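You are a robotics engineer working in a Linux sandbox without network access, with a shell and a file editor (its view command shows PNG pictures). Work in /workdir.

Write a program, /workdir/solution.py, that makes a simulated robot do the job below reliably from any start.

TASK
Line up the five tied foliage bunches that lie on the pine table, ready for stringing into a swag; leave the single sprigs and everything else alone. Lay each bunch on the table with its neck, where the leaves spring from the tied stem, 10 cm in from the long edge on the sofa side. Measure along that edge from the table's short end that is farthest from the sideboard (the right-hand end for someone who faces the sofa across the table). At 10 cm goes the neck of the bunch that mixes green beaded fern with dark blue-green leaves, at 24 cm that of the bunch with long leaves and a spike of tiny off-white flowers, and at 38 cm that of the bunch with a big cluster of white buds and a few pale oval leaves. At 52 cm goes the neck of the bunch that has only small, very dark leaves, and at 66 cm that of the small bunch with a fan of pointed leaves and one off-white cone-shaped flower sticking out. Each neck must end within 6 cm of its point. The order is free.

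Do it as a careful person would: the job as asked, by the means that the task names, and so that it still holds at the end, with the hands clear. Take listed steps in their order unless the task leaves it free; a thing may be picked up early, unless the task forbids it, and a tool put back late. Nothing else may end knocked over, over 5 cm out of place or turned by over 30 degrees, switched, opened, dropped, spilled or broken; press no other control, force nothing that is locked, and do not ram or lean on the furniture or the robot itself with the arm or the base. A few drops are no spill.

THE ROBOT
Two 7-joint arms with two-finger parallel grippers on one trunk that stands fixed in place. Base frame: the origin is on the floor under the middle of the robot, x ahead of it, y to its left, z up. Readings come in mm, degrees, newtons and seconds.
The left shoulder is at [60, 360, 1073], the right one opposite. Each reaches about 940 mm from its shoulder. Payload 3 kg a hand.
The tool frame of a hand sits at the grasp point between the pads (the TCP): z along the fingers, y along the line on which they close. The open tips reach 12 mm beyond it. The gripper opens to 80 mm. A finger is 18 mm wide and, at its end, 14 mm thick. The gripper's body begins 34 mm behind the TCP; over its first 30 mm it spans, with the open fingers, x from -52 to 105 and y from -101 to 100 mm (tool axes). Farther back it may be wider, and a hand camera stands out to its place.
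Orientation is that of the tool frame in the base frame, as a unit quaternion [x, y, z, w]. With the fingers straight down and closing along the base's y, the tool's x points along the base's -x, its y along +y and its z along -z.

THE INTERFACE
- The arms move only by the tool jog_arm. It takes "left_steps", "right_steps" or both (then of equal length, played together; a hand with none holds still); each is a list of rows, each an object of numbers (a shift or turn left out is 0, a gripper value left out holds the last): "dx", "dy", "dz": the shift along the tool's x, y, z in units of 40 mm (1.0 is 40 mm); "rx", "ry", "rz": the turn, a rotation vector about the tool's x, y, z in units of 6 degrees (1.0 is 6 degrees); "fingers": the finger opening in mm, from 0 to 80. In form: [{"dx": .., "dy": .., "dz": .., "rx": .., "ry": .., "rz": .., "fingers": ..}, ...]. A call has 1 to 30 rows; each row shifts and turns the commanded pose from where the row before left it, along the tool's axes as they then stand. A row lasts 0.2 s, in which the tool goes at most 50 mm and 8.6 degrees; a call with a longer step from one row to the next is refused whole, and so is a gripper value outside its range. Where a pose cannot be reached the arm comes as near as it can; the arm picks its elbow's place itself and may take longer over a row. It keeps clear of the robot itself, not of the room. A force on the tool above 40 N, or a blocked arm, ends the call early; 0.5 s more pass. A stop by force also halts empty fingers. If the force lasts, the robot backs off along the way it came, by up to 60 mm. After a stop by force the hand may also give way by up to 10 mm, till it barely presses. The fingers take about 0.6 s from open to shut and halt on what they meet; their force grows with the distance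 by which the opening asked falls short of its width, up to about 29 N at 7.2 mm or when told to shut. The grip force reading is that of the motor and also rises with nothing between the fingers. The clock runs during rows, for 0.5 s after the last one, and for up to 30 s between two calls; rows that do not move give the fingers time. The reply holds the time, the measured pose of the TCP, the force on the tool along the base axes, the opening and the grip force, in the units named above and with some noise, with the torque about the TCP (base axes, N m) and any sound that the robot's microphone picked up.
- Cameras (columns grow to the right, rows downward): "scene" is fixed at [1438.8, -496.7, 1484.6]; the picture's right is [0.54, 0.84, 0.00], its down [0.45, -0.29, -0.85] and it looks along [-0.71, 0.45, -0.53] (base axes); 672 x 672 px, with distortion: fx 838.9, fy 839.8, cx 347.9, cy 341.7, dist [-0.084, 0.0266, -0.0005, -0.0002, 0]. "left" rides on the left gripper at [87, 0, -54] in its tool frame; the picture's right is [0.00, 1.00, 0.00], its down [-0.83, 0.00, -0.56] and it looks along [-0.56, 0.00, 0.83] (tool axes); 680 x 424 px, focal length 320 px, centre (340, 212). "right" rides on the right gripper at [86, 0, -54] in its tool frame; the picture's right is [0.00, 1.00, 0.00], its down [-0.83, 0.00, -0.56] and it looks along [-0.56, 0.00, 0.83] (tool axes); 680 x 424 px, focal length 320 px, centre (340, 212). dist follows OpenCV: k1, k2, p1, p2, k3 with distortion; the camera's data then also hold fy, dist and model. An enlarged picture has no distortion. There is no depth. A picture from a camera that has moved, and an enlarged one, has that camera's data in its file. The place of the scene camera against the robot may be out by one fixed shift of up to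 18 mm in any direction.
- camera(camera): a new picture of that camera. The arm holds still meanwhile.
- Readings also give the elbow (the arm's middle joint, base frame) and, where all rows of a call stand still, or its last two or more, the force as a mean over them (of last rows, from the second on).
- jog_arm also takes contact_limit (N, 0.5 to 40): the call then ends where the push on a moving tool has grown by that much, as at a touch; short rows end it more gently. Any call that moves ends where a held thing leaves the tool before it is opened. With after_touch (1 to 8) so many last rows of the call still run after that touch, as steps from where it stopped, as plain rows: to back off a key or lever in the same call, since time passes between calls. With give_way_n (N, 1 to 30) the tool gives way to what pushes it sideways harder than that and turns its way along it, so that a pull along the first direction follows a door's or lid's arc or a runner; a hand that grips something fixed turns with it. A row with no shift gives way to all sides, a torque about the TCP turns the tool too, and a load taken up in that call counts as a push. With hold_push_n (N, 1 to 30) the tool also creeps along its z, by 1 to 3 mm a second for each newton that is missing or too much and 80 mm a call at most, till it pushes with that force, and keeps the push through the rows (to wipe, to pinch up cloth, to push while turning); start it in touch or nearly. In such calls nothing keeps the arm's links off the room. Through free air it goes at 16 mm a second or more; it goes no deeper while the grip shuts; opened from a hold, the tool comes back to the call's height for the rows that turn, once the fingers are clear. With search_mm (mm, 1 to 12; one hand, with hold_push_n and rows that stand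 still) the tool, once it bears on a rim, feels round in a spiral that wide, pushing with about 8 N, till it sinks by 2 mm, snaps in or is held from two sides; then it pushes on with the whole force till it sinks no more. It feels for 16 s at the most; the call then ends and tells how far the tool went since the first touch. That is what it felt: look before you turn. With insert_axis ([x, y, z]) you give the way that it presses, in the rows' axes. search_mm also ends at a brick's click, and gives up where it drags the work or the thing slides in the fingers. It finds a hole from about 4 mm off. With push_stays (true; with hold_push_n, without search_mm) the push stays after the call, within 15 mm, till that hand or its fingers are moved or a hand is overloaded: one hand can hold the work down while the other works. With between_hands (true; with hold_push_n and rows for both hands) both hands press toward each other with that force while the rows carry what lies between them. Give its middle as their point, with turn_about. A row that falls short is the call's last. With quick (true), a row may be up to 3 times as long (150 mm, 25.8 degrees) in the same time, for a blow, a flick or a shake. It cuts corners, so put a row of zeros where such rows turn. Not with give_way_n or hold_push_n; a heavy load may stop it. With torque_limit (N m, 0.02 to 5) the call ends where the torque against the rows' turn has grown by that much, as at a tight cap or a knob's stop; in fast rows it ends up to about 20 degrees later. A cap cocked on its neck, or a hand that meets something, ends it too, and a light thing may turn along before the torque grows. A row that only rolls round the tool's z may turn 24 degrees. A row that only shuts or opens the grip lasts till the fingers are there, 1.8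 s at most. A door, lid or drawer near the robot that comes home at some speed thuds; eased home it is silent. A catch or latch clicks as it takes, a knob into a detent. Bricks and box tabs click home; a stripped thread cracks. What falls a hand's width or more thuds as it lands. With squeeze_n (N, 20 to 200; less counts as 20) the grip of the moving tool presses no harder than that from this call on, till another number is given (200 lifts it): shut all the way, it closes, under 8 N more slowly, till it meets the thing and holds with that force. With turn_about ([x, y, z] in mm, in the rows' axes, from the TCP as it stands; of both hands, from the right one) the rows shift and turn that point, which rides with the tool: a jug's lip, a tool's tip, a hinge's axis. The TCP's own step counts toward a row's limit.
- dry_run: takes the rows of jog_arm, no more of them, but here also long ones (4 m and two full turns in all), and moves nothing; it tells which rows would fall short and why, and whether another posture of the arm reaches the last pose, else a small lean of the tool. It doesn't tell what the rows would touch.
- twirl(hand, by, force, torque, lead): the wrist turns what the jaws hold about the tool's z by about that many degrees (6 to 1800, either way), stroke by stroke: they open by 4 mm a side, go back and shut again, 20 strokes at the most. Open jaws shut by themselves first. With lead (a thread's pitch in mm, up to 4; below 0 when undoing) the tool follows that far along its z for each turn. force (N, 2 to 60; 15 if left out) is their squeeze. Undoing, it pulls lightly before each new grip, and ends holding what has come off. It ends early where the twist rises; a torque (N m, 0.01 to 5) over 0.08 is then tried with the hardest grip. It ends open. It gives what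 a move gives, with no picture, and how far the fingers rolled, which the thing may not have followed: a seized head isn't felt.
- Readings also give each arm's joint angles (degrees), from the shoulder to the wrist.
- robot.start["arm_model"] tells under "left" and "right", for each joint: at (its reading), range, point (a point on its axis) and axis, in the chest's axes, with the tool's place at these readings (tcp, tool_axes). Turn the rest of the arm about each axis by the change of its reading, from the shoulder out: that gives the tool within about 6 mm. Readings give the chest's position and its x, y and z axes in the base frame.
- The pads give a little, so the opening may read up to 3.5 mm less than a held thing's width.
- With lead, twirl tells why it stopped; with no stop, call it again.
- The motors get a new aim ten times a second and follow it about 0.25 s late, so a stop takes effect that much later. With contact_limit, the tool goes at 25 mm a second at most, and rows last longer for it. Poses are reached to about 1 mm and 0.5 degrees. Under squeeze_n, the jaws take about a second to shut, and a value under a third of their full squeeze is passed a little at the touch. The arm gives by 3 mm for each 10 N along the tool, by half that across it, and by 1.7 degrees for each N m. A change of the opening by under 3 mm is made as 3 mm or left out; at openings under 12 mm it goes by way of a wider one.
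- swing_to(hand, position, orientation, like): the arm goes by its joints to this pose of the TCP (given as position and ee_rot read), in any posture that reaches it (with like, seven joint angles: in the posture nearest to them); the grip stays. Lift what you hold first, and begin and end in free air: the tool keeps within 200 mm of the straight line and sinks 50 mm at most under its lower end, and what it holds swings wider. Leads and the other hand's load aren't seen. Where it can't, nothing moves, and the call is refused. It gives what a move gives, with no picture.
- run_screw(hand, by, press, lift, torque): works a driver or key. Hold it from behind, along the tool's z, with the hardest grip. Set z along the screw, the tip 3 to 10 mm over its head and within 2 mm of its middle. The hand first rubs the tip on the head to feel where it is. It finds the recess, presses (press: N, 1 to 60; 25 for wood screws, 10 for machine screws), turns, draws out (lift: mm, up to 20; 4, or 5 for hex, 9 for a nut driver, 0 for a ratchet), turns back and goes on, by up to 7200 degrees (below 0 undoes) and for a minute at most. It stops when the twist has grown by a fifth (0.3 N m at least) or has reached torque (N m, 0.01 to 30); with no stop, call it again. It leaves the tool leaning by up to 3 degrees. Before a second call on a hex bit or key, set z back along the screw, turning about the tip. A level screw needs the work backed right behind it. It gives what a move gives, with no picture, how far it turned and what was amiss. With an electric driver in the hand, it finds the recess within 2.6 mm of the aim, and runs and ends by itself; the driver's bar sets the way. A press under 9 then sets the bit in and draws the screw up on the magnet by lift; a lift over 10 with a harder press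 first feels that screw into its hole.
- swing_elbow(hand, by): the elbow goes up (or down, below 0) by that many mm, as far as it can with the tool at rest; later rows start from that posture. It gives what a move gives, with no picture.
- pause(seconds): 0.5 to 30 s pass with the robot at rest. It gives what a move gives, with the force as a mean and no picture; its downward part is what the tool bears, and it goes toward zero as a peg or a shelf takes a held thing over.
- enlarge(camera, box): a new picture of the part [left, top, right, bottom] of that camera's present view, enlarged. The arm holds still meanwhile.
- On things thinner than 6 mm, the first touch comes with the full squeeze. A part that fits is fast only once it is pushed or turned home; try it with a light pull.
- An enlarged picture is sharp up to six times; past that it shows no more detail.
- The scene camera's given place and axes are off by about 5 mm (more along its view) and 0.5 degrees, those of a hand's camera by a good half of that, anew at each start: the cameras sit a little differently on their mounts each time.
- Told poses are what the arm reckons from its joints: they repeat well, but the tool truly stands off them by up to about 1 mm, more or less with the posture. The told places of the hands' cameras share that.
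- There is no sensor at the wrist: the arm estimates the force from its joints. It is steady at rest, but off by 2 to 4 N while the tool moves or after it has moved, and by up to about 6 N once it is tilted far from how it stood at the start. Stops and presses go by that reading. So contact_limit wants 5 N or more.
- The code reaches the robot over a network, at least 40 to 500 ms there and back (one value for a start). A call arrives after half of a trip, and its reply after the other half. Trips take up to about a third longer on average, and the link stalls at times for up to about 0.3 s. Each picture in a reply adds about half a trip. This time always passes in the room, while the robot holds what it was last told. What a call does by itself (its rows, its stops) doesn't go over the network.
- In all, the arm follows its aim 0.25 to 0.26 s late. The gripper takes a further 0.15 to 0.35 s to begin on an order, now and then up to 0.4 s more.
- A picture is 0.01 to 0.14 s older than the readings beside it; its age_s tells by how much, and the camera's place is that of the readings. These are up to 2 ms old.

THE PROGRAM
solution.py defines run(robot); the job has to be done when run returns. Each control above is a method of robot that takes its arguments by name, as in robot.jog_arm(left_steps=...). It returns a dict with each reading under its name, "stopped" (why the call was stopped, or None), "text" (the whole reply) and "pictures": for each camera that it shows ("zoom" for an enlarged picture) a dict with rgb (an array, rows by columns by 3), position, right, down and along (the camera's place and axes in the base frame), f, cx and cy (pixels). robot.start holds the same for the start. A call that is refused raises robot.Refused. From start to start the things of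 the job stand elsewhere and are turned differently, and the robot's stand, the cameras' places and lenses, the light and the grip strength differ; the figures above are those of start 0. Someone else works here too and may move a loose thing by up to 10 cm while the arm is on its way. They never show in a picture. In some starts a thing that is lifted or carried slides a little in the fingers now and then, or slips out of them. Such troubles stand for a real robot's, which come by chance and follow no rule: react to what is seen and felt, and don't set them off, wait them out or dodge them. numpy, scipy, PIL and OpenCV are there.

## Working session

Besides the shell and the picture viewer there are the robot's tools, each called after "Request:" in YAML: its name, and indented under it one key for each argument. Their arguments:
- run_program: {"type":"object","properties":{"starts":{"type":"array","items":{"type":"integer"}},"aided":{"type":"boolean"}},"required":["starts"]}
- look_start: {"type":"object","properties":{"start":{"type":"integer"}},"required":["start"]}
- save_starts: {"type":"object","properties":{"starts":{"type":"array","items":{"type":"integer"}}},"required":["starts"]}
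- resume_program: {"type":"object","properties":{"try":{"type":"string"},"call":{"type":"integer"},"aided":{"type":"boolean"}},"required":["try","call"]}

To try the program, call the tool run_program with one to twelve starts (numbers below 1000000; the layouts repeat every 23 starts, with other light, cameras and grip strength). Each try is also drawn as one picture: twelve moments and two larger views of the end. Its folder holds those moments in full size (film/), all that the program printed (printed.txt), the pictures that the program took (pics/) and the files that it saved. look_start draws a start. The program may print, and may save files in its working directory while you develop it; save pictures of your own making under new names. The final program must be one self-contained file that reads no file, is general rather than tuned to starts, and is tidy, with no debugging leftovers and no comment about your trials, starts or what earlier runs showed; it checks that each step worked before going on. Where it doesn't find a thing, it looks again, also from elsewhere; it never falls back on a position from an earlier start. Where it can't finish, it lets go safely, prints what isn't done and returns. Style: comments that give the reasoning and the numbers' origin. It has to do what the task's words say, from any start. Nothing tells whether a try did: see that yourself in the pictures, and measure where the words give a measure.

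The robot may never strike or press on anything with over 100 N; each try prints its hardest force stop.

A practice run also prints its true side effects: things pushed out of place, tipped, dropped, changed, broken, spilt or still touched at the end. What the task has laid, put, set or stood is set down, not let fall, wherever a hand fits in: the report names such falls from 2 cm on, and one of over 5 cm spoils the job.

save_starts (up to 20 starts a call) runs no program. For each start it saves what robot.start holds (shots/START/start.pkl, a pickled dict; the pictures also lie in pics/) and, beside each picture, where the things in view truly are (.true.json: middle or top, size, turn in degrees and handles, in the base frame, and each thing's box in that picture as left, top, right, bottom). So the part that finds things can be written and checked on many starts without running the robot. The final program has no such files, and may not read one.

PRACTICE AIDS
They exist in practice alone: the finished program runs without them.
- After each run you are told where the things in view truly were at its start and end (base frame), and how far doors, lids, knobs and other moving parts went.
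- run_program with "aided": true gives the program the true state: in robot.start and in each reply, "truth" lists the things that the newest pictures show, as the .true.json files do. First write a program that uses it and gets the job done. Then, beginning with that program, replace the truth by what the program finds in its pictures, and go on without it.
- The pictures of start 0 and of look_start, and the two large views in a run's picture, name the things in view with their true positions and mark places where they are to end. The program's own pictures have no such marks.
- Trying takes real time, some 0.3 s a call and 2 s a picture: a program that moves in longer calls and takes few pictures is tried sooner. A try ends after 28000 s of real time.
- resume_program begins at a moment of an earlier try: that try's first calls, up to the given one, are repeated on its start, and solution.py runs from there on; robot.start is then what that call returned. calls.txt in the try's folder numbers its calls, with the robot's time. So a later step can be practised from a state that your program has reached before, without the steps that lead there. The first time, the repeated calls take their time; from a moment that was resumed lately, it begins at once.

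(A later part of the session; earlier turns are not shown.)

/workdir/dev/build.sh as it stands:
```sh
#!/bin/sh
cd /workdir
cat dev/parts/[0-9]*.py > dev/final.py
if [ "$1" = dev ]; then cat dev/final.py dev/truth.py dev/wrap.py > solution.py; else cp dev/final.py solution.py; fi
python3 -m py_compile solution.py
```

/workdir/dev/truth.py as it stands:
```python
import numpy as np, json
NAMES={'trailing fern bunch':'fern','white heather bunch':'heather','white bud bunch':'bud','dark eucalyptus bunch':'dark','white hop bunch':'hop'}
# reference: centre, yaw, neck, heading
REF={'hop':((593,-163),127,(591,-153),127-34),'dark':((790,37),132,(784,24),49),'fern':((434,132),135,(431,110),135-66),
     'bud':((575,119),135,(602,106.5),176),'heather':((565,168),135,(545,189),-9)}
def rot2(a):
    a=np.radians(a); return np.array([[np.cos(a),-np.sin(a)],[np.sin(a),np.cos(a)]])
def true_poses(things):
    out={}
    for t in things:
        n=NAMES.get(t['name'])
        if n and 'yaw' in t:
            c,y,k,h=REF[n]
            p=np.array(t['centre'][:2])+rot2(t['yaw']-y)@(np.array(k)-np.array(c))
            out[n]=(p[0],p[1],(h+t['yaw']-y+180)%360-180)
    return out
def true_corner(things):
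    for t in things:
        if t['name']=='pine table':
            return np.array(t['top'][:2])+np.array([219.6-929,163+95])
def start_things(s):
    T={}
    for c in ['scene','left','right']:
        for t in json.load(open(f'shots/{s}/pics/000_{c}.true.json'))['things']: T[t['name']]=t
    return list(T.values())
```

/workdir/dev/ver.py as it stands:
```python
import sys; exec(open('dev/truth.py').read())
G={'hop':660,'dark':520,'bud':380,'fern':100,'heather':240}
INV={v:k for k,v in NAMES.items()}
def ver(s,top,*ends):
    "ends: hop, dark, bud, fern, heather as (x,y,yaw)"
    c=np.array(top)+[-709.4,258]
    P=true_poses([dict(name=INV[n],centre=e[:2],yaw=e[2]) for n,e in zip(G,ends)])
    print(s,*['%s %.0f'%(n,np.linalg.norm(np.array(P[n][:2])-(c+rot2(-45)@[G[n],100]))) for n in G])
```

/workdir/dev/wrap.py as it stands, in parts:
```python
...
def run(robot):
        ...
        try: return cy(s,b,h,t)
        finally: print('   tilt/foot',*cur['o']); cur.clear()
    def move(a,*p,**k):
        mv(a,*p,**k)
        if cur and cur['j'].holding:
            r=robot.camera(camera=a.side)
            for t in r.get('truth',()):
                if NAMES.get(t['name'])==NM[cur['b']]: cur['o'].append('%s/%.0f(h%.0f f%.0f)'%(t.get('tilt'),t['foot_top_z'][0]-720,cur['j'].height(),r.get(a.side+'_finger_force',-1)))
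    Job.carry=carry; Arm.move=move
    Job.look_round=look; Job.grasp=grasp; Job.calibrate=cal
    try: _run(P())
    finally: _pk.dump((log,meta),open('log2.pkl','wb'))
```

Request:
run_program:
  starts: [3016,3014,3033,3021,3024,3035]

```text
start 3016: the program ran to its end; ended at 410 s after 230 calls; force stops 0; side effects: none; picture: runs/041_start3016/film.png
truly, at the start (base frame, mm): white hop bunch middle [687.0, -202.0, 725.0], turned 170.0 degrees; pine table top [1000.0, -165.0, 720.0], turned 135.0 degrees; dark eucalyptus bunch middle [875.0, 52.0, 734.0], turned 76.0 degrees; white bud bunch middle [645.0, 49.0, 729.0], turned 135.0 degrees; trailing fern bunch middle [504.0, 62.0, 724.0], turned 135.0 degrees; white heather bunch middle [636.0, 97.0, 727.0], turned 135.0 degrees; white hop spray of the white hop bunch middle [603.0, -168.0, 732.0], turned to -0.6 degrees (shut 0.0, open 30.0); dark eucalyptus spray of the trailing fern bunch middle [510.0, 137.0, 732.0], turned to 1.3 degrees (shut 0.0, open 30.0); bead fern spray of the trailing fern bunch middle [545.0, 130.0, 728.0], turned to -0.4 degrees (shut 0.0, open 30.0); main spray of the trailing fern bunch middle [564.0, 140.0, 724.0], turned to 1.3 degrees (shut 0.0, open 30.0); sage leaf spray of the white bud bunch middle [610.0, 80.0, 736.0], turned to 0.4 degrees (shut 0.0, open 30.0); main spray of the white bud bunch middle [553.0, 65.0, 731.0], turned to 3.7 degrees (shut 0.0, open 30.0); leaf rosette of the white heather bunch middle [649.0, 89.0, 730.0], turned to -0.8 degrees (shut 0.0, open 30.0); white bud spray of the white bud bunch middle [599.0, 32.0, 738.0], turned to -4.8 degrees (shut 0.0, open 30.0); short piece of twine middle [618.0, -108.0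, 721.0]; willow leaf spray of the white hop bunch middle [661.0, -149.0, 730.0], turned to -0.4 degrees (shut 0.0, open 30.0)
truly, at the end (base frame, mm): white hop bunch middle [821.0, -319.0, 725.0], turned 81.0 degrees; pine table top [1000.0, -165.0, 720.0], turned 135.0 degrees; dark eucalyptus bunch middle [737.0, -196.0, 734.0], turned 125.0 degrees; white bud bunch middle [660.0, -94.0, 727.0], turned 7.0 degrees; trailing fern bunch middle [441.0, 109.0, 724.0], turned 119.0 degrees; white heather bunch middle [561.0, -5.0, 727.0], turned -169.0 degrees; white bud spray of the white bud bunch middle [676.0, -49.0, 740.0], turned to -4.8 degrees (shut 0.0, open 30.0); sage leaf spray of the white bud bunch middle [707.0, -86.0, 733.0], turned to -0.5 degrees (shut 0.0, open 30.0); main spray of the white bud bunch middle [729.0, -31.0, 731.0], turned to 1.4 degrees (shut 0.0, open 30.0); short piece of twine middle [618.0, -113.0, 721.0]; leaf rosette of the white heather bunch middle [575.0, 1.0, 730.0], turned to -1.2 degrees (shut 0.0, open 30.0); main spray of the white heather bunch middle [645.0, 43.0, 729.0], turned to -0.3 degrees (shut 0.0, open 30.0); willow leaf spray of the white heather bunch middle [610.0, 64.0, 728.0], turned to -0.2 degrees (shut 0.0, open 30.0); dark eucalyptus spray of the dark eucalyptus bunch middle [775.0, -172.0, 736.0], turned to -2.0 degrees (shut 0.0, open 30.0); main spray of the dark eucalyptus bunch middle [800.0, -151.0, 729.0], turned to -0.0 degrees (shut 0.0, open 30.0); twine offcut middle [887.0, -102.0, 721.0]
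truly, parts that move: white hop spray of the white hop bunch turns from 0 (shut) to 30 (open) degrees: -0.6 at the start, -2.3 to -0.6 on the way, -1.4 at the end; dark eucalyptus spray of the trailing fern bunch turns from 0 (shut) to 30 (open) degrees: 1.3 at the start, 0.1 to 1.3 on the way, 1.2 at the end; bead fern spray of the trailing fern bunch turns from 0 (shut) to 30 (open) degrees: -0.4 at the start, -2.2 to -0.2 on the way, -0.4 at the end; main spray of the trailing fern bunch turns from 0 (shut) to 30 (open) degrees: 1.3 at the start, -3.2 to 1.5 on the way, 1.2 at the end; sage leaf spray of the white bud bunch turns from 0 (shut) to 30 (open) degrees: 0.4 at the start, -0.7 to 1.1 on the way, -0.5 at the end; main spray of the white bud bunch turns from 0 (shut) to 30 (open) degrees: 3.7 at the start, -0.9 to 3.7 on the way, 1.4 at the end; leaf rosette of the white heather bunch turns from 0 (shut) to 30 (open) degrees: -0.8 at the start, -2.3 to -0.8 on the way, -1.2 at the end; white bud spray of the white bud bunch turns from 0 (shut) to 30 (open) degrees: -4.8 at the start, -4.8 to -3.6 on the way, -4.8 at the end
Carry: cone flower bunch, right arm
Sweep: white bud bunch, right arm
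Carry: white bud bunch, right arm
Carry: fern bunch, right arm
Carry: flower spike bunch, right arm
Carry: dark leaf bunch, left arm
Carry: dark leaf bunch, left arm
Carry: dark leaf bunch, right arm
Done: the neck of the fern bunch is 4 mm from its point
Done: the neck of the flower spike bunch is 2 mm from its point
Done: the neck of the white bud bunch is 6 mm from its point
Done: the neck of the dark leaf bunch is 2 mm from its point
Done: the neck of the cone flower bunch is 8 mm from its point

start 3014: the program ran to its end; ended at 351 s after 204 calls; force stops 1, the hardest at 40 N; side effects: none; picture: runs/041_start3014/film.png
truly, at the start (base frame, mm): white hop bunch middle [584.0, -146.0, 725.0], turned 163.0 degrees; pine table top [964.0, -130.0, 720.0], turned 135.0 degrees; dark eucalyptus bunch middle [794.0, 43.0, 734.0], turned 60.0 degrees; white bud bunch middle [610.0, 84.0, 729.0], turned 135.0 degrees; trailing fern bunch middle [469.0, 97.0, 724.0], turned 135.0 degrees; white heather bunch middle [601.0, 133.0, 727.0], turned 135.0 degrees; dark eucalyptus spray of the trailing fern bunch middle [474.0, 173.0, 732.0], turned to 1.3 degrees (shut 0.0, open 30.0); bead fern spray of the trailing fern bunch middle [509.0, 165.0, 728.0], turned to -0.4 degrees (shut 0.0, open 30.0); main spray of the trailing fern bunch middle [528.0, 175.0, 724.0], turned to 1.3 degrees (shut 0.0, open 30.0); main spray of the white bud bunch middle [518.0, 100.0, 731.0], turned to 3.7 degrees (shut 0.0, open 30.0); sage leaf spray of the white bud bunch middle [574.0, 116.0, 736.0], turned to 0.4 degrees (shut 0.0, open 30.0); white bud spray of the white bud bunch middle [563.0, 67.0, 738.0], turned to -4.8 degrees (shut 0.0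, open 30.0); leaf rosette of the white heather bunch middle [614.0, 124.0, 730.0], turned to -0.8 degrees (shut 0.0, open 30.0); willow leaf spray of the white hop bunch middle [564.0, -90.0, 730.0], turned to -0.3 degrees (shut 0.0, open 30.0); main spray of the white hop bunch middle [571.0, -91.0, 725.0], turned to 0.6 degrees (shut 0.0, open 30.0); white hop spray of the white hop bunch middle [505.0, -101.0, 732.0], turned to -0.5 degrees (shut 0.0, open 30.0)
truly, at the end (base frame, mm): white hop bunch middle [791.0, -278.0, 725.0], turned 83.0 degrees; pine table top [964.0, -130.0, 720.0], turned 135.0 degrees; dark eucalyptus bunch middle [702.0, -160.0, 734.0], turned 125.0 degrees; white bud bunch middle [618.0, -50.0, 727.0], turned 28.0 degrees; trailing fern bunch middle [406.0, 144.0, 724.0], turned 119.0 degrees; white heather bunch middle [525.0, 34.0, 727.0], turned -159.0 degrees; white bud spray of the white bud bunch middle [617.0, -2.0, 740.0], turned to -4.8 degrees (shut 0.0, open 30.0); sage leaf spray of the white bud bunch middle [659.0, -26.0, 733.0], turned to -0.7 degrees (shut 0.0, open 30.0); main spray of the white bud bunch middle [660.0, 33.0, 731.0], turned to 1.5 degrees (shut 0.0, open 30.0); short piece of twine middle [585.0, -75.0, 721.0]; leaf rosette of the white heather bunch middle [538.0, 42.0, 730.0], turned to -1.2 degrees (shut 0.0, open 30.0); main spray of the white heather bunch middle [599.0, 96.0, 729.0], turned to -0.3 degrees (shut 0.0, open 30.0); dark eucalyptus spray of the dark eucalyptus bunch middle [741.0, -135.0, 736.0], turned to -2.0 degrees (shut 0.0, open 30.0); willow leaf spray of the white heather bunch middle [562.0, 110.0, 728.0], turned to -0.2 degrees (shut 0.0, open 30.0); main spray of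 the dark eucalyptus bunch middle [766.0, -114.0, 729.0], turned to -0.0 degrees (shut 0.0, open 30.0); twine offcut middle [851.0, -67.0, 721.0]
truly, parts that move: dark eucalyptus spray of the trailing fern bunch turns from 0 (shut) to 30 (open) degrees: 1.3 at the start, -5.3 to 1.5 on the way, 1.5 at the end; bead fern spray of the trailing fern bunch turns from 0 (shut) to 30 (open) degrees: -0.4 at the start, -2.7 to -0.2 on the way, -0.2 at the end; main spray of the trailing fern bunch turns from 0 (shut) to 30 (open) degrees: 1.3 at the start, -7.7 to 1.6 on the way, 1.6 at the end; main spray of the white bud bunch turns from 0 (shut) to 30 (open) degrees: 3.7 at the start, -0.9 to 3.7 on the way, 1.5 at the end; sage leaf spray of the white bud bunch turns from 0 (shut) to 30 (open) degrees: 0.4 at the start, -0.7 to 1.1 on the way, -0.7 at the end; white bud spray of the white bud bunch turns from 0 (shut) to 30 (open) degrees: -4.8 at the start, -4.8 to -3.5 on the way, -4.8 at the end; leaf rosette of the white heather bunch turns from 0 (shut) to 30 (open) degrees: -0.8 at the start, -2.3 to -0.8 on the way, -1.2 at the end; willow leaf spray of the white hop bunch turns from 0 (shut) to 30 (open) degrees: -0.3 at the start, -2.1 to -0.3 on the way, -0.4 at the end
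Carry: cone flower bunch, right arm
Sweep: white bud bunch, right arm
Carry: white bud bunch, right arm
Carry: fern bunch, right arm
Carry: flower spike bunch, right arm
Carry: dark leaf bunch, left arm
Carry: dark leaf bunch, right arm
Done: the neck of the fern bunch is 7 mm from its point
Done: the neck of the flower spike bunch is 7 mm from its point
Done: the neck of the white bud bunch is 2 mm from its point
Done: the neck of the dark leaf bunch is 4 mm from its point
Done: the neck of the cone flower bunch is 5 mm from its point

start 3033: the program ran to its end; ended at 363 s after 206 calls; force stops 0; side effects: none; picture: runs/041_start3033/film.png
truly, at the start (base frame, mm): white hop bunch middle [582.0, -158.0, 725.0], turned 151.0 degrees; pine table top [964.0, -130.0, 720.0], turned 135.0 degrees; dark eucalyptus bunch middle [819.0, 62.0, 734.0], turned 120.0 degrees; white bud bunch middle [610.0, 84.0, 729.0], turned 136.0 degrees; trailing fern bunch middle [432.0, 53.0, 724.0], turned 160.0 degrees; white heather bunch middle [601.0, 133.0, 727.0], turned 135.0 degrees; sage leaf spray of the white bud bunch middle [574.0, 116.0, 736.0], turned to -0.3 degrees (shut 0.0, open 30.0); main spray of the white bud bunch middle [518.0, 99.0, 729.0], turned to 1.7 degrees (shut 0.0, open 30.0); white bud spray of the white bud bunch middle [564.0, 67.0, 739.0], turned to -4.7 degrees (shut 0.0, open 30.0); main spray of the trailing fern bunch middle [453.0, 149.0, 724.0], turned to 1.2 degrees (shut 0.0, open 30.0); bead fern spray of the trailing fern bunch middle [440.0, 132.0, 728.0], turned to -0.4 degrees (shut 0.0, open 30.0); leaf rosette of the white heather bunch middle [614.0, 124.0, 730.0], turned to -0.8 degrees (shut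 0.0, open 30.0); dark eucalyptus spray of the trailing fern bunch middle [405.0, 124.0, 732.0], turned to 1.2 degrees (shut 0.0, open 30.0); willow leaf spray of the white heather bunch middle [685.0, 131.0, 728.0], turned to -0.2 degrees (shut 0.0, open 30.0); main spray of the white heather bunch middle [687.0, 91.0, 729.0], turned to -0.3 degrees (shut 0.0, open 30.0); white hop spray of the white hop bunch middle [514.0, -98.0, 732.0], turned to -0.7 degrees (shut 0.0, open 30.0)
truly, at the end (base frame, mm): white hop bunch middle [789.0, -286.0, 725.0], turned 82.0 degrees; pine table top [964.0, -130.0, 720.0], turned 135.0 degrees; dark eucalyptus bunch middle [702.0, -166.0, 734.0], turned 124.0 degrees; white bud bunch middle [624.0, -64.0, 727.0], turned 8.0 degrees; trailing fern bunch middle [408.0, 135.0, 724.0], turned 109.0 degrees; white heather bunch middle [527.0, 23.0, 727.0], turned -172.0 degrees; white bud spray of the white bud bunch middle [640.0, -19.0, 740.0], turned to -4.6 degrees (shut 0.0, open 30.0); sage leaf spray of the white bud bunch middle [671.0, -56.0, 733.0], turned to -0.6 degrees (shut 0.0, open 30.0); main spray of the white bud bunch middle [693.0, -1.0, 731.0], turned to 1.5 degrees (shut 0.0, open 30.0); short piece of twine middle [580.0, -73.0, 721.0]; leaf rosette of the white heather bunch middle [541.0, 29.0, 730.0], turned to -1.2 degrees (shut 0.0, open 30.0); main spray of the white heather bunch middle [612.0, 68.0, 729.0], turned to -0.3 degrees (shut 0.0, open 30.0); willow leaf spray of the white heather bunch middle [578.0, 91.0, 728.0], turned to -0.2 degrees (shut 0.0, open 30.0); dark eucalyptus spray of the dark eucalyptus bunch middle [740.0, -141.0, 736.0], turned to -2.0 degrees (shut 0.0, open 30.0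); main spray of the dark eucalyptus bunch middle [765.0, -121.0, 729.0], turned to -0.0 degrees (shut 0.0, open 30.0); twine offcut middle [851.0, -67.0, 721.0]
truly, parts that move: sage leaf spray of the white bud bunch turns from 0 (shut) to 30 (open) degrees: -0.3 at the start, -0.9 to 0.1 on the way, -0.6 at the end; main spray of the white bud bunch turns from 0 (shut) to 30 (open) degrees: 1.7 at the start, -1.7 to 1.7 on the way, 1.5 at the end; white bud spray of the white bud bunch turns from 0 (shut) to 30 (open) degrees: -4.7 at the start, -4.7 to -4 on the way, -4.6 at the end; main spray of the trailing fern bunch turns from 0 (shut) to 30 (open) degrees: 1.2 at the start, -0.9 to 1.8 on the way, 1.4 at the end; bead fern spray of the trailing fern bunch turns from 0 (shut) to 30 (open) degrees: -0.4 at the start, -2.7 to -0.1 on the way, -0.3 at the end; leaf rosette of the white heather bunch turns from 0 (shut) to 30 (open) degrees: -0.8 at the start, -1.6 to -0.8 on the way, -1.2 at the end; dark eucalyptus spray of the trailing fern bunch turns from 0 (shut) to 30 (open) degrees: 1.2 at the start, -5.4 to 1.5 on the way, 1.3 at the end; willow leaf spray of the white heather bunch turns from 0 (shut) to 30 (open) degrees: -0.2 at the start, -5.7 to -0.2 on the way, -0.2 at the end
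Carry: cone flower bunch, right arm
Sweep: white bud bunch, right arm
Carry: white bud bunch, right arm
Carry: flower spike bunch, right arm
Carry: fern bunch, right arm
Carry: dark leaf bunch, left arm
Carry: dark leaf bunch, right arm
Done: the neck of the fern bunch is 1 mm from its point
Done: the neck of the flower spike bunch is 1 mm from its point
Done: the neck of the white bud bunch is 6 mm from its point
Done: the neck of the dark leaf bunch is 5 mm from its point
Done: the neck of the cone flower bunch is 11 mm from its point

start 3021: the program ran to its end; ended at 447 s after 215 calls; force stops 0; side effects: none; picture: runs/041_start3021/film.png
truly, at the start (base frame, mm): white hop bunch middle [580.0, -127.0, 725.0], turned 168.0 degrees; pine table top [929.0, -95.0, 720.0], turned 135.0 degrees; dark eucalyptus bunch middle [866.0, 47.0, 734.0], turned 171.0 degrees; white bud bunch middle [575.0, 119.0, 729.0], turned 135.0 degrees; trailing fern bunch middle [434.0, 132.0, 724.0], turned 135.0 degrees; white heather bunch middle [565.0, 168.0, 727.0], turned 135.0 degrees; sage leaf spray of the white bud bunch middle [539.0, 151.0, 736.0], turned to 0.4 degrees (shut 0.0, open 30.0); leaf rosette of the white heather bunch middle [578.0, 160.0, 730.0], turned to -0.8 degrees (shut 0.0, open 30.0); willow leaf spray of the white heather bunch middle [650.0, 166.0, 728.0], turned to -0.2 degrees (shut 0.0, open 30.0); white bud spray of the white bud bunch middle [528.0, 103.0, 738.0], turned to -4.8 degrees (shut 0.0, open 30.0); main spray of the trailing fern bunch middle [493.0, 211.0, 724.0], turned to 1.3 degrees (shut 0.0, open 30.0); bead fern spray of the trailing fern bunch middle [474.0, 200.0, 728.0], turned to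 -0.4 degrees (shut 0.0, open 30.0); main spray of the white bud bunch middle [483.0, 135.0, 731.0], turned to 3.7 degrees (shut 0.0, open 30.0); main spray of the white heather bunch middle [652.0, 126.0, 729.0], turned to -0.3 degrees (shut 0.0, open 30.0); dark eucalyptus spray of the trailing fern bunch middle [439.0, 208.0, 732.0], turned to 1.3 degrees (shut 0.0, open 30.0); white hop spray of the white hop bunch middle [497.0, -89.0, 732.0], turned to -0.7 degrees (shut 0.0, open 30.0)
truly, at the end (base frame, mm): white hop bunch middle [759.0, -243.0, 725.0], turned 82.0 degrees; pine table top [929.0, -95.0, 720.0], turned 135.0 degrees; dark eucalyptus bunch middle [663.0, -115.0, 734.0], turned 125.0 degrees; white bud bunch middle [591.0, -22.0, 727.0], turned 6.0 degrees; trailing fern bunch middle [371.0, 182.0, 724.0], turned 129.0 degrees; white heather bunch middle [495.0, 65.0, 727.0], turned -171.0 degrees; white bud spray of the white bud bunch middle [608.0, 24.0, 740.0], turned to -4.8 degrees (shut 0.0, open 30.0); sage leaf spray of the white bud bunch middle [638.0, -15.0, 733.0], turned to -0.7 degrees (shut 0.0, open 30.0); main spray of the white bud bunch middle [661.0, 40.0, 731.0], turned to 1.3 degrees (shut 0.0, open 30.0); short piece of twine middle [549.0, -42.0, 721.0]; leaf rosette of the white heather bunch middle [509.0, 71.0, 730.0], turned to -1.1 degrees (shut 0.0, open 30.0); main spray of the white heather bunch middle [579.0, 111.0, 729.0], turned to -0.3 degrees (shut 0.0, open 30.0); dark eucalyptus spray of the dark eucalyptus bunch middle [701.0, -90.0, 736.0], turned to -2.0 degrees (shut 0.0, open 30.0); willow leaf spray of the white heather bunch middle [545.0, 133.0, 728.0], turned to -0.2 degrees (shut 0.0, open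 30.0); main spray of the dark eucalyptus bunch middle [726.0, -69.0, 729.0], turned to -0.0 degrees (shut 0.0, open 30.0); twine offcut middle [816.0, -31.0, 721.0]
truly, parts that move: sage leaf spray of the white bud bunch turns from 0 (shut) to 30 (open) degrees: 0.4 at the start, -0.7 to 1.1 on the way, -0.7 at the end; leaf rosette of the white heather bunch turns from 0 (shut) to 30 (open) degrees: -0.8 at the start, -2.3 to -0.8 on the way, -1.1 at the end; willow leaf spray of the white heather bunch turns from 0 (shut) to 30 (open) degrees: -0.2 at the start, -5.7 to 0.4 on the way, -0.2 at the end; white bud spray of the white bud bunch turns from 0 (shut) to 30 (open) degrees: -4.8 at the start, -4.8 to -3.5 on the way, -4.8 at the end; main spray of the trailing fern bunch turns from 0 (shut) to 30 (open) degrees: 1.3 at the start, -4.6 to 2.7 on the way, 1.3 at the end; bead fern spray of the trailing fern bunch turns from 0 (shut) to 30 (open) degrees: -0.4 at the start, -2.8 to 0.4 on the way, -0.4 at the end; main spray of the white bud bunch turns from 0 (shut) to 30 (open) degrees: 3.7 at the start, -0.9 to 3.7 on the way, 1.3 at the end; main spray of the white heather bunch turns from 0 (shut) to 30 (open) degrees: -0.3 at the start, -1.9 to 1.7 on the way, -0.3 at the end
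Carry: cone flower bunch, right arm
  That did not work: stopped in row 6 (right hand): the held thing left the tool; the commanded pose is now the measured one
Carry: cone flower bunch, right arm
Sweep: white bud bunch, right arm
Carry: white bud bunch, right arm
Carry: fern bunch, right arm
Carry: flower spike bunch, right arm
Drag: dark leaf bunch, left arm
Carry: dark leaf bunch, left arm
Done: the neck of the fern bunch is 4 mm from its point
Done: the neck of the flower spike bunch is 2 mm from its point
Done: the neck of the white bud bunch is 7 mm from its point
Done: the neck of the dark leaf bunch is 17 mm from its point
Done: the neck of the cone flower bunch is 10 mm from its point

start 3024: the program ran to its end; ended at 331 s after 198 calls; force stops 1, the hardest at 40 N; side effects: none; picture: runs/041_start3024/film.png
truly, at the start (base frame, mm): white hop bunch middle [533.0, -194.0, 725.0], turned 135.0 degrees; pine table top [894.0, -130.0, 720.0], turned 135.0 degrees; dark eucalyptus bunch middle [847.0, -6.0, 734.0], turned -177.0 degrees; white bud bunch middle [539.0, 84.0, 729.0], turned 135.0 degrees; trailing fern bunch middle [398.0, 97.0, 724.0], turned 135.0 degrees; white heather bunch middle [530.0, 133.0, 727.0], turned 135.0 degrees; willow leaf spray of the white hop bunch middle [542.0, -136.0, 730.0], turned to -0.0 degrees (shut 0.0, open 30.0); main spray of the white hop bunch middle [547.0, -140.0, 724.0], turned to 0.4 degrees (shut 0.0, open 30.0); willow leaf spray of the white heather bunch middle [614.0, 131.0, 728.0], turned to -0.2 degrees (shut 0.0, open 30.0); leaf rosette of the white heather bunch middle [543.0, 124.0, 730.0], turned to -0.8 degrees (shut 0.0, open 30.0); white hop spray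 of the white hop bunch middle [484.0, -118.0, 732.0], turned to -1.0 degrees (shut 0.0, open 30.0); main spray of the trailing fern bunch middle [458.0, 175.0, 724.0], turned to 1.3 degrees (shut 0.0, open 30.0); sage leaf spray of the white bud bunch middle [504.0, 116.0, 736.0], turned to 0.4 degrees (shut 0.0, open 30.0); bead fern spray of the trailing fern bunch middle [439.0, 165.0, 728.0], turned to -0.4 degrees (shut 0.0, open 30.0); main spray of the white heather bunch middle [617.0, 91.0, 729.0], turned to -0.3 degrees (shut 0.0, open 30.0); short piece of twine middle [512.0, -73.0, 721.0]
truly, at the end (base frame, mm): white hop bunch middle [718.0, -284.0, 725.0], turned 82.0 degrees; pine table top [894.0, -130.0, 720.0], turned 135.0 degrees; dark eucalyptus bunch middle [631.0, -162.0, 734.0], turned 125.0 degrees; white bud bunch middle [554.0, -61.0, 727.0], turned 7.0 degrees; trailing fern bunch middle [332.0, 144.0, 724.0], turned 129.0 degrees; white heather bunch middle [456.0, 28.0, 727.0], turned -168.0 degrees; white bud spray of the white bud bunch middle [570.0, -16.0, 740.0], turned to -4.8 degrees (shut 0.0, open 30.0); sage leaf spray of the white bud bunch middle [601.0, -54.0, 733.0], turned to -0.6 degrees (shut 0.0, open 30.0); main spray of the white bud bunch middle [623.0, 1.0, 731.0], turned to 1.6 degrees (shut 0.0, open 30.0); short piece of twine middle [513.0, -76.0, 721.0]; leaf rosette of the white heather bunch middle [470.0, 34.0, 730.0], turned to -1.1 degrees (shut 0.0, open 30.0); main spray of the white heather bunch middle [538.0, 77.0, 729.0], turned to -0.3 degrees (shut 0.0, open 30.0); dark eucalyptus spray of the dark eucalyptus bunch middle [669.0, -137.0, 736.0], turned to -2.0 degrees (shut 0.0, open 30.0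); willow leaf spray of the white heather bunch middle [503.0, 98.0, 728.0], turned to -0.2 degrees (shut 0.0, open 30.0); main spray of the dark eucalyptus bunch middle [694.0, -117.0, 729.0], turned to 0.0 degrees (shut 0.0, open 30.0); twine offcut middle [781.0, -67.0, 721.0]
truly, parts that move: willow leaf spray of the white hop bunch turns from 0 (shut) to 30 (open) degrees: -0 at the start, -2.1 to 0.1 on the way, -0.1 at the end; main spray of the white hop bunch turns from 0 (shut) to 30 (open) degrees: 0.4 at the start, -1.1 to 0.4 on the way, 0.4 at the end; willow leaf spray of the white heather bunch turns from 0 (shut) to 30 (open) degrees: -0.2 at the start, -5.8 to -0.2 on the way, -0.2 at the end; leaf rosette of the white heather bunch turns from 0 (shut) to 30 (open) degrees: -0.8 at the start, -2.3 to -0.8 on the way, -1.1 at the end; white hop spray of the white hop bunch turns from 0 (shut) to 30 (open) degrees: -1 at the start, -2.3 to -1 on the way, -1 at the end; main spray of the trailing fern bunch turns from 0 (shut) to 30 (open) degrees: 1.3 at the start, -7.4 to 3.5 on the way, 1.5 at the end; sage leaf spray of the white bud bunch turns from 0 (shut) to 30 (open) degrees: 0.4 at the start, -0.6 to 1.1 on the way, -0.6 at the end; bead fern spray of the trailing fern bunch turns from 0 (shut) to 30 (open) degrees: -0.4 at the start, -2.7 to 0.8 on the way, -0.3 at the end
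Carry: cone flower bunch, right arm
Sweep: white bud bunch, right arm
Carry: white bud bunch, right arm
Carry: fern bunch, right arm
Carry: flower spike bunch, right arm
Drag: dark leaf bunch, right arm
Carry: dark leaf bunch, right arm
Carry: dark leaf bunch, right arm
Done: the neck of the fern bunch is 6 mm from its point
Done: the neck of the flower spike bunch is 2 mm from its point
Done: the neck of the white bud bunch is 6 mm from its point
Done: the neck of the dark leaf bunch is 8 mm from its point
Done: the neck of the cone flower bunch is 15 mm from its point

start 3035: the program ran to its end; ended at 377 s after 193 calls; force stops 0; side effects: none; picture: runs/041_start3035/film.png
truly, at the start (base frame, mm): white hop bunch middle [569.0, -159.0, 725.0], turned 135.0 degrees; pine table top [929.0, -95.0, 720.0], turned 135.0 degrees; dark eucalyptus bunch middle [855.0, 105.0, 734.0], turned 128.0 degrees; white bud bunch middle [575.0, 119.0, 729.0], turned 135.0 degrees; trailing fern bunch middle [434.0, 132.0, 724.0], turned 135.0 degrees; white heather bunch middle [565.0, 168.0, 727.0], turned 135.0 degrees; main spray of the trailing fern bunch middle [493.0, 211.0, 724.0], turned to 1.3 degrees (shut 0.0, open 30.0); leaf rosette of the white heather bunch middle [578.0, 160.0, 730.0], turned to -0.8 degrees (shut 0.0, open 30.0); sage leaf spray of the white bud bunch middle [539.0, 151.0, 736.0], turned to 0.4 degrees (shut 0.0, open 30.0); bead fern spray of the trailing fern bunch middle [474.0, 200.0, 728.0], turned to -0.4 degrees (shut 0.0, open 30.0); dark eucalyptus spray of the trailing fern bunch middle [439.0, 208.0, 732.0], turned to 1.3 degrees (shut 0.0, open 30.0); willow leaf spray of the white heather bunch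 middle [650.0, 166.0, 728.0], turned to -0.2 degrees (shut 0.0, open 30.0); willow leaf spray of the white hop bunch middle [577.0, -100.0, 730.0], turned to -0.0 degrees (shut 0.0, open 30.0); white hop spray of the white hop bunch middle [520.0, -83.0, 732.0], turned to -1.0 degrees (shut 0.0, open 30.0); main spray of the white hop bunch middle [583.0, -105.0, 724.0], turned to 0.4 degrees (shut 0.0, open 30.0); main spray of the white bud bunch middle [483.0, 135.0, 731.0], turned to 3.7 degrees (shut 0.0, open 30.0)
truly, at the end (base frame, mm): white hop bunch middle [751.0, -251.0, 725.0], turned 83.0 degrees; pine table top [929.0, -95.0, 720.0], turned 135.0 degrees; dark eucalyptus bunch middle [670.0, -131.0, 734.0], turned 114.0 degrees; white bud bunch middle [590.0, -27.0, 727.0], turned 8.0 degrees; trailing fern bunch middle [367.0, 175.0, 724.0], turned 129.0 degrees; white heather bunch middle [491.0, 58.0, 727.0], turned -173.0 degrees; white bud spray of the white bud bunch middle [605.0, 19.0, 740.0], turned to -4.8 degrees (shut 0.0, open 30.0); sage leaf spray of the white bud bunch middle [637.0, -18.0, 733.0], turned to -0.5 degrees (shut 0.0, open 30.0); main spray of the white bud bunch middle [658.0, 37.0, 731.0], turned to 1.4 degrees (shut 0.0, open 30.0); short piece of twine middle [548.0, -42.0, 721.0]; main spray of the white heather bunch middle [577.0, 100.0, 729.0], turned to -0.3 degrees (shut 0.0, open 30.0); leaf rosette of the white heather bunch middle [505.0, 62.0, 730.0], turned to -1.2 degrees (shut 0.0, open 30.0); willow leaf spray of the white heather bunch middle [544.0, 123.0, 728.0], turned to -0.2 degrees (shut 0.0, open 30.0); dark eucalyptus spray of the dark eucalyptus bunch middle [712.0, -114.0, 736.0], turned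 to -2.0 degrees (shut 0.0, open 30.0); main spray of the dark eucalyptus bunch middle [740.0, -98.0, 729.0], turned to -0.0 degrees (shut 0.0, open 30.0); twine offcut middle [816.0, -31.0, 721.0]
truly, parts that move: main spray of the trailing fern bunch turns from 0 (shut) to 30 (open) degrees: 1.3 at the start, -2.5 to 2.9 on the way, 1.3 at the end; leaf rosette of the white heather bunch turns from 0 (shut) to 30 (open) degrees: -0.8 at the start, -2.4 to -0.8 on the way, -1.2 at the end; sage leaf spray of the white bud bunch turns from 0 (shut) to 30 (open) degrees: 0.4 at the start, -1 to 1.2 on the way, -0.5 at the end; bead fern spray of the trailing fern bunch turns from 0 (shut) to 30 (open) degrees: -0.4 at the start, -1.9 to 0.5 on the way, -0.3 at the end; dark eucalyptus spray of the trailing fern bunch turns from 0 (shut) to 30 (open) degrees: 1.3 at the start, -0.1 to 1.4 on the way, 1.3 at the end; willow leaf spray of the white heather bunch turns from 0 (shut) to 30 (open) degrees: -0.2 at the start, -5.7 to 0.4 on the way, -0.2 at the end; willow leaf spray of the white hop bunch turns from 0 (shut) to 30 (open) degrees: -0 at the start, -2.1 to -0 on the way, -0.3 at the end; white hop spray of the white hop bunch turns from 0 (shut) to 30 (open) degrees: -1 at the start, -2.3 to -1 on the way, -1.4 at the end
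Carry: cone flower bunch, right arm
Sweep: white bud bunch, right arm
Carry: white bud bunch, right arm
Carry: fern bunch, right arm
Carry: flower spike bunch, right arm
Drag: dark leaf bunch, left arm
Carry: dark leaf bunch, left arm
Done: the neck of the fern bunch is 7 mm from its point
Done: the neck of the flower spike bunch is 4 mm from its point
Done: the neck of the white bud bunch is 4 mm from its point
Done: the neck of the dark leaf bunch is 2 mm from its point
Done: the neck of the cone flower bunch is 8 mm from its point
```

```bash
cd /workdir; python3 - <<'E'
exec(open('/workdir/dev/ver.py').read())
ver(3016,(1000,-165),(821,-319,81),(737,-196,125),(660,-94,7),(441,109,119),(561,-5,-169))
ver(3014,(964,-130),(791,-278,83),(702,-160,125),(618,-50,28),(406,144,119),(525,34,-159))
ver(3033,(964,-130),(789,-286,82),(702,-166,124),(624,-64,8),(408,135,109),(527,23,-172))
ver(3021,(929,-95),(759,-243,82),(663,-115,125),(591,-22,6),(371,182,129),(495,65,-171))
ver(3024,(894,-130),(718,-284,82),(631,-162,125),(554,-61,7),(332,144,129),(456,28,-168))
ver(3035,(929,-95),(751,-251,83),(670,-131,114),(590,-27,8),(367,175,129),(491,58,-173))
E
ls runs/041_start3014; head -c 600 runs/041_start3014/calls.txt; grep -n -i "force\|stop" runs/041_start3014/calls.txt | head -5
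```

```text
3016 hop 8 dark 4 bud 4 fern 4 heather 4
3014 hop 5 dark 4 bud 5 fern 4 heather 5
3033 hop 10 dark 9 bud 9 fern 11 heather 10
3021 hop 8 dark 7 bud 5 fern 5 heather 7
3024 hop 8 dark 5 bud 6 fern 6 heather 7
3035 hop 9 dark 8 bud 8 fern 10 heather 9
calls.txt
film
film.png
pics
printed.txt
solution.py
1 3.0 s jog_arm
2 4.7 s jog_arm
3 5.0 s camera
4 6.8 s jog_arm
5 7.1 s camera
6 9.3 s jog_arm
7 11.4 s jog_arm
8 11.7 s enlarge
9 12.0 s enlarge
10 13.7 s jog_arm
11 13.9 s enlarge
12 14.2 s enlarge
13 17.9 s jog_arm
14 21.8 s jog_arm
15 24.5 s jog_arm
16 27.8 s jog_arm
17 29.1 s jog_arm
18 34.8 s jog_arm
19 40.1 s jog_arm
20 41.1 s jog_arm
21 41.3 s camera
22 42.6 s jog_arm
23 43.7 s jog_arm
24 46.0 s jog_arm
25 46.2 s enlarge
26 46.6 s enlarge
27 48.4 s jog_arm
28 48.6 s enlarge
29 49.0 s enlarge
30 52.7 s jog_arm
31 56.2 s jog_arm
32 57.5 s jog_arm
33 57.8 s camera
34 59.3 s jog_arm
35 60.2
```

View /workdir/runs/041_start3014/film.png

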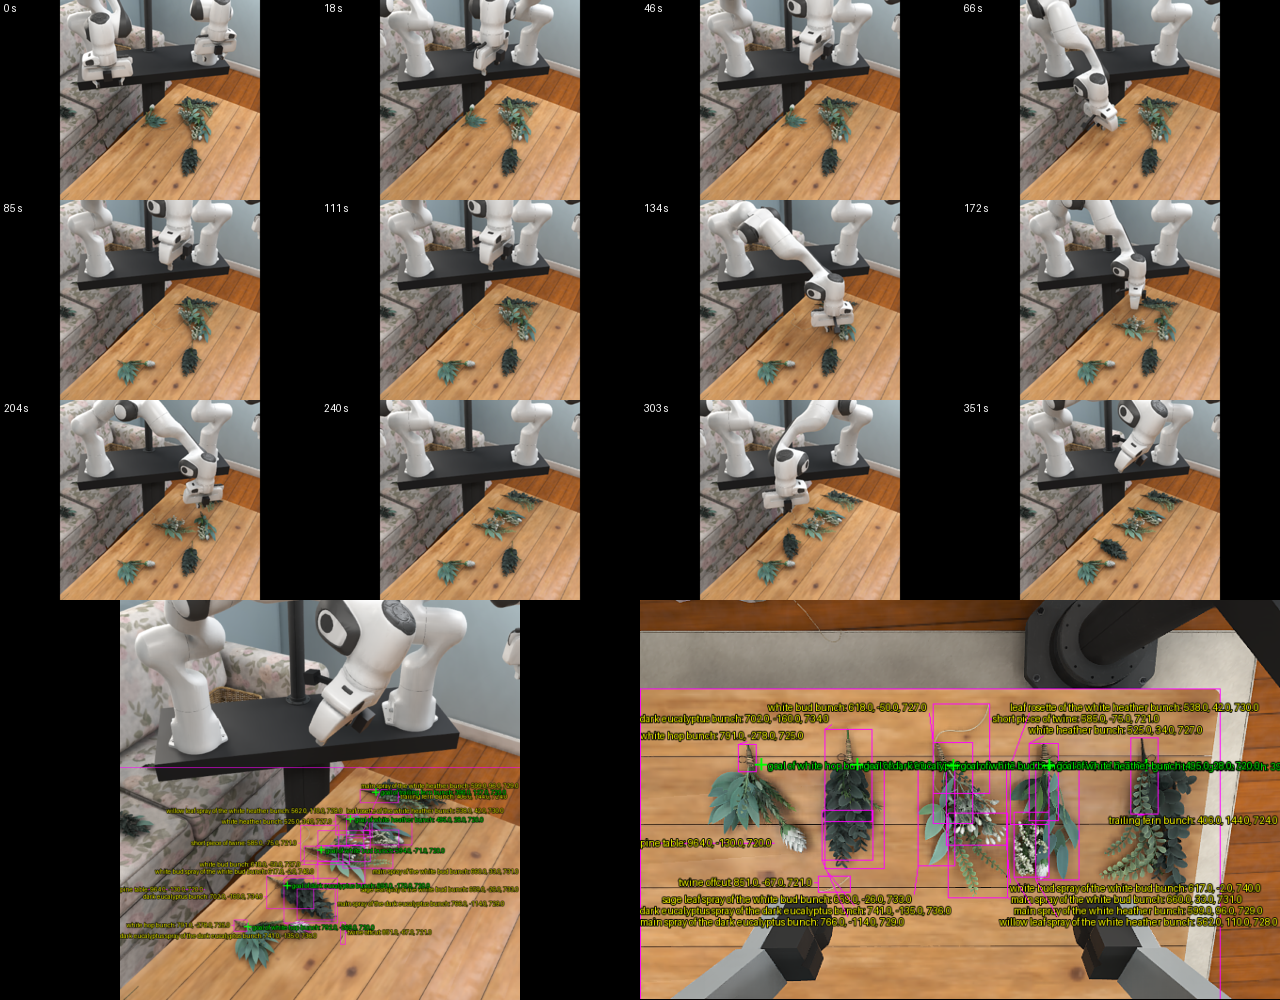

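```bash
cd /workdir && sh dev/build.sh dev && sed -i 's/    Job.carry=carry; Arm.move=move/    pass/' solution.py
```

```text
(no output)
```

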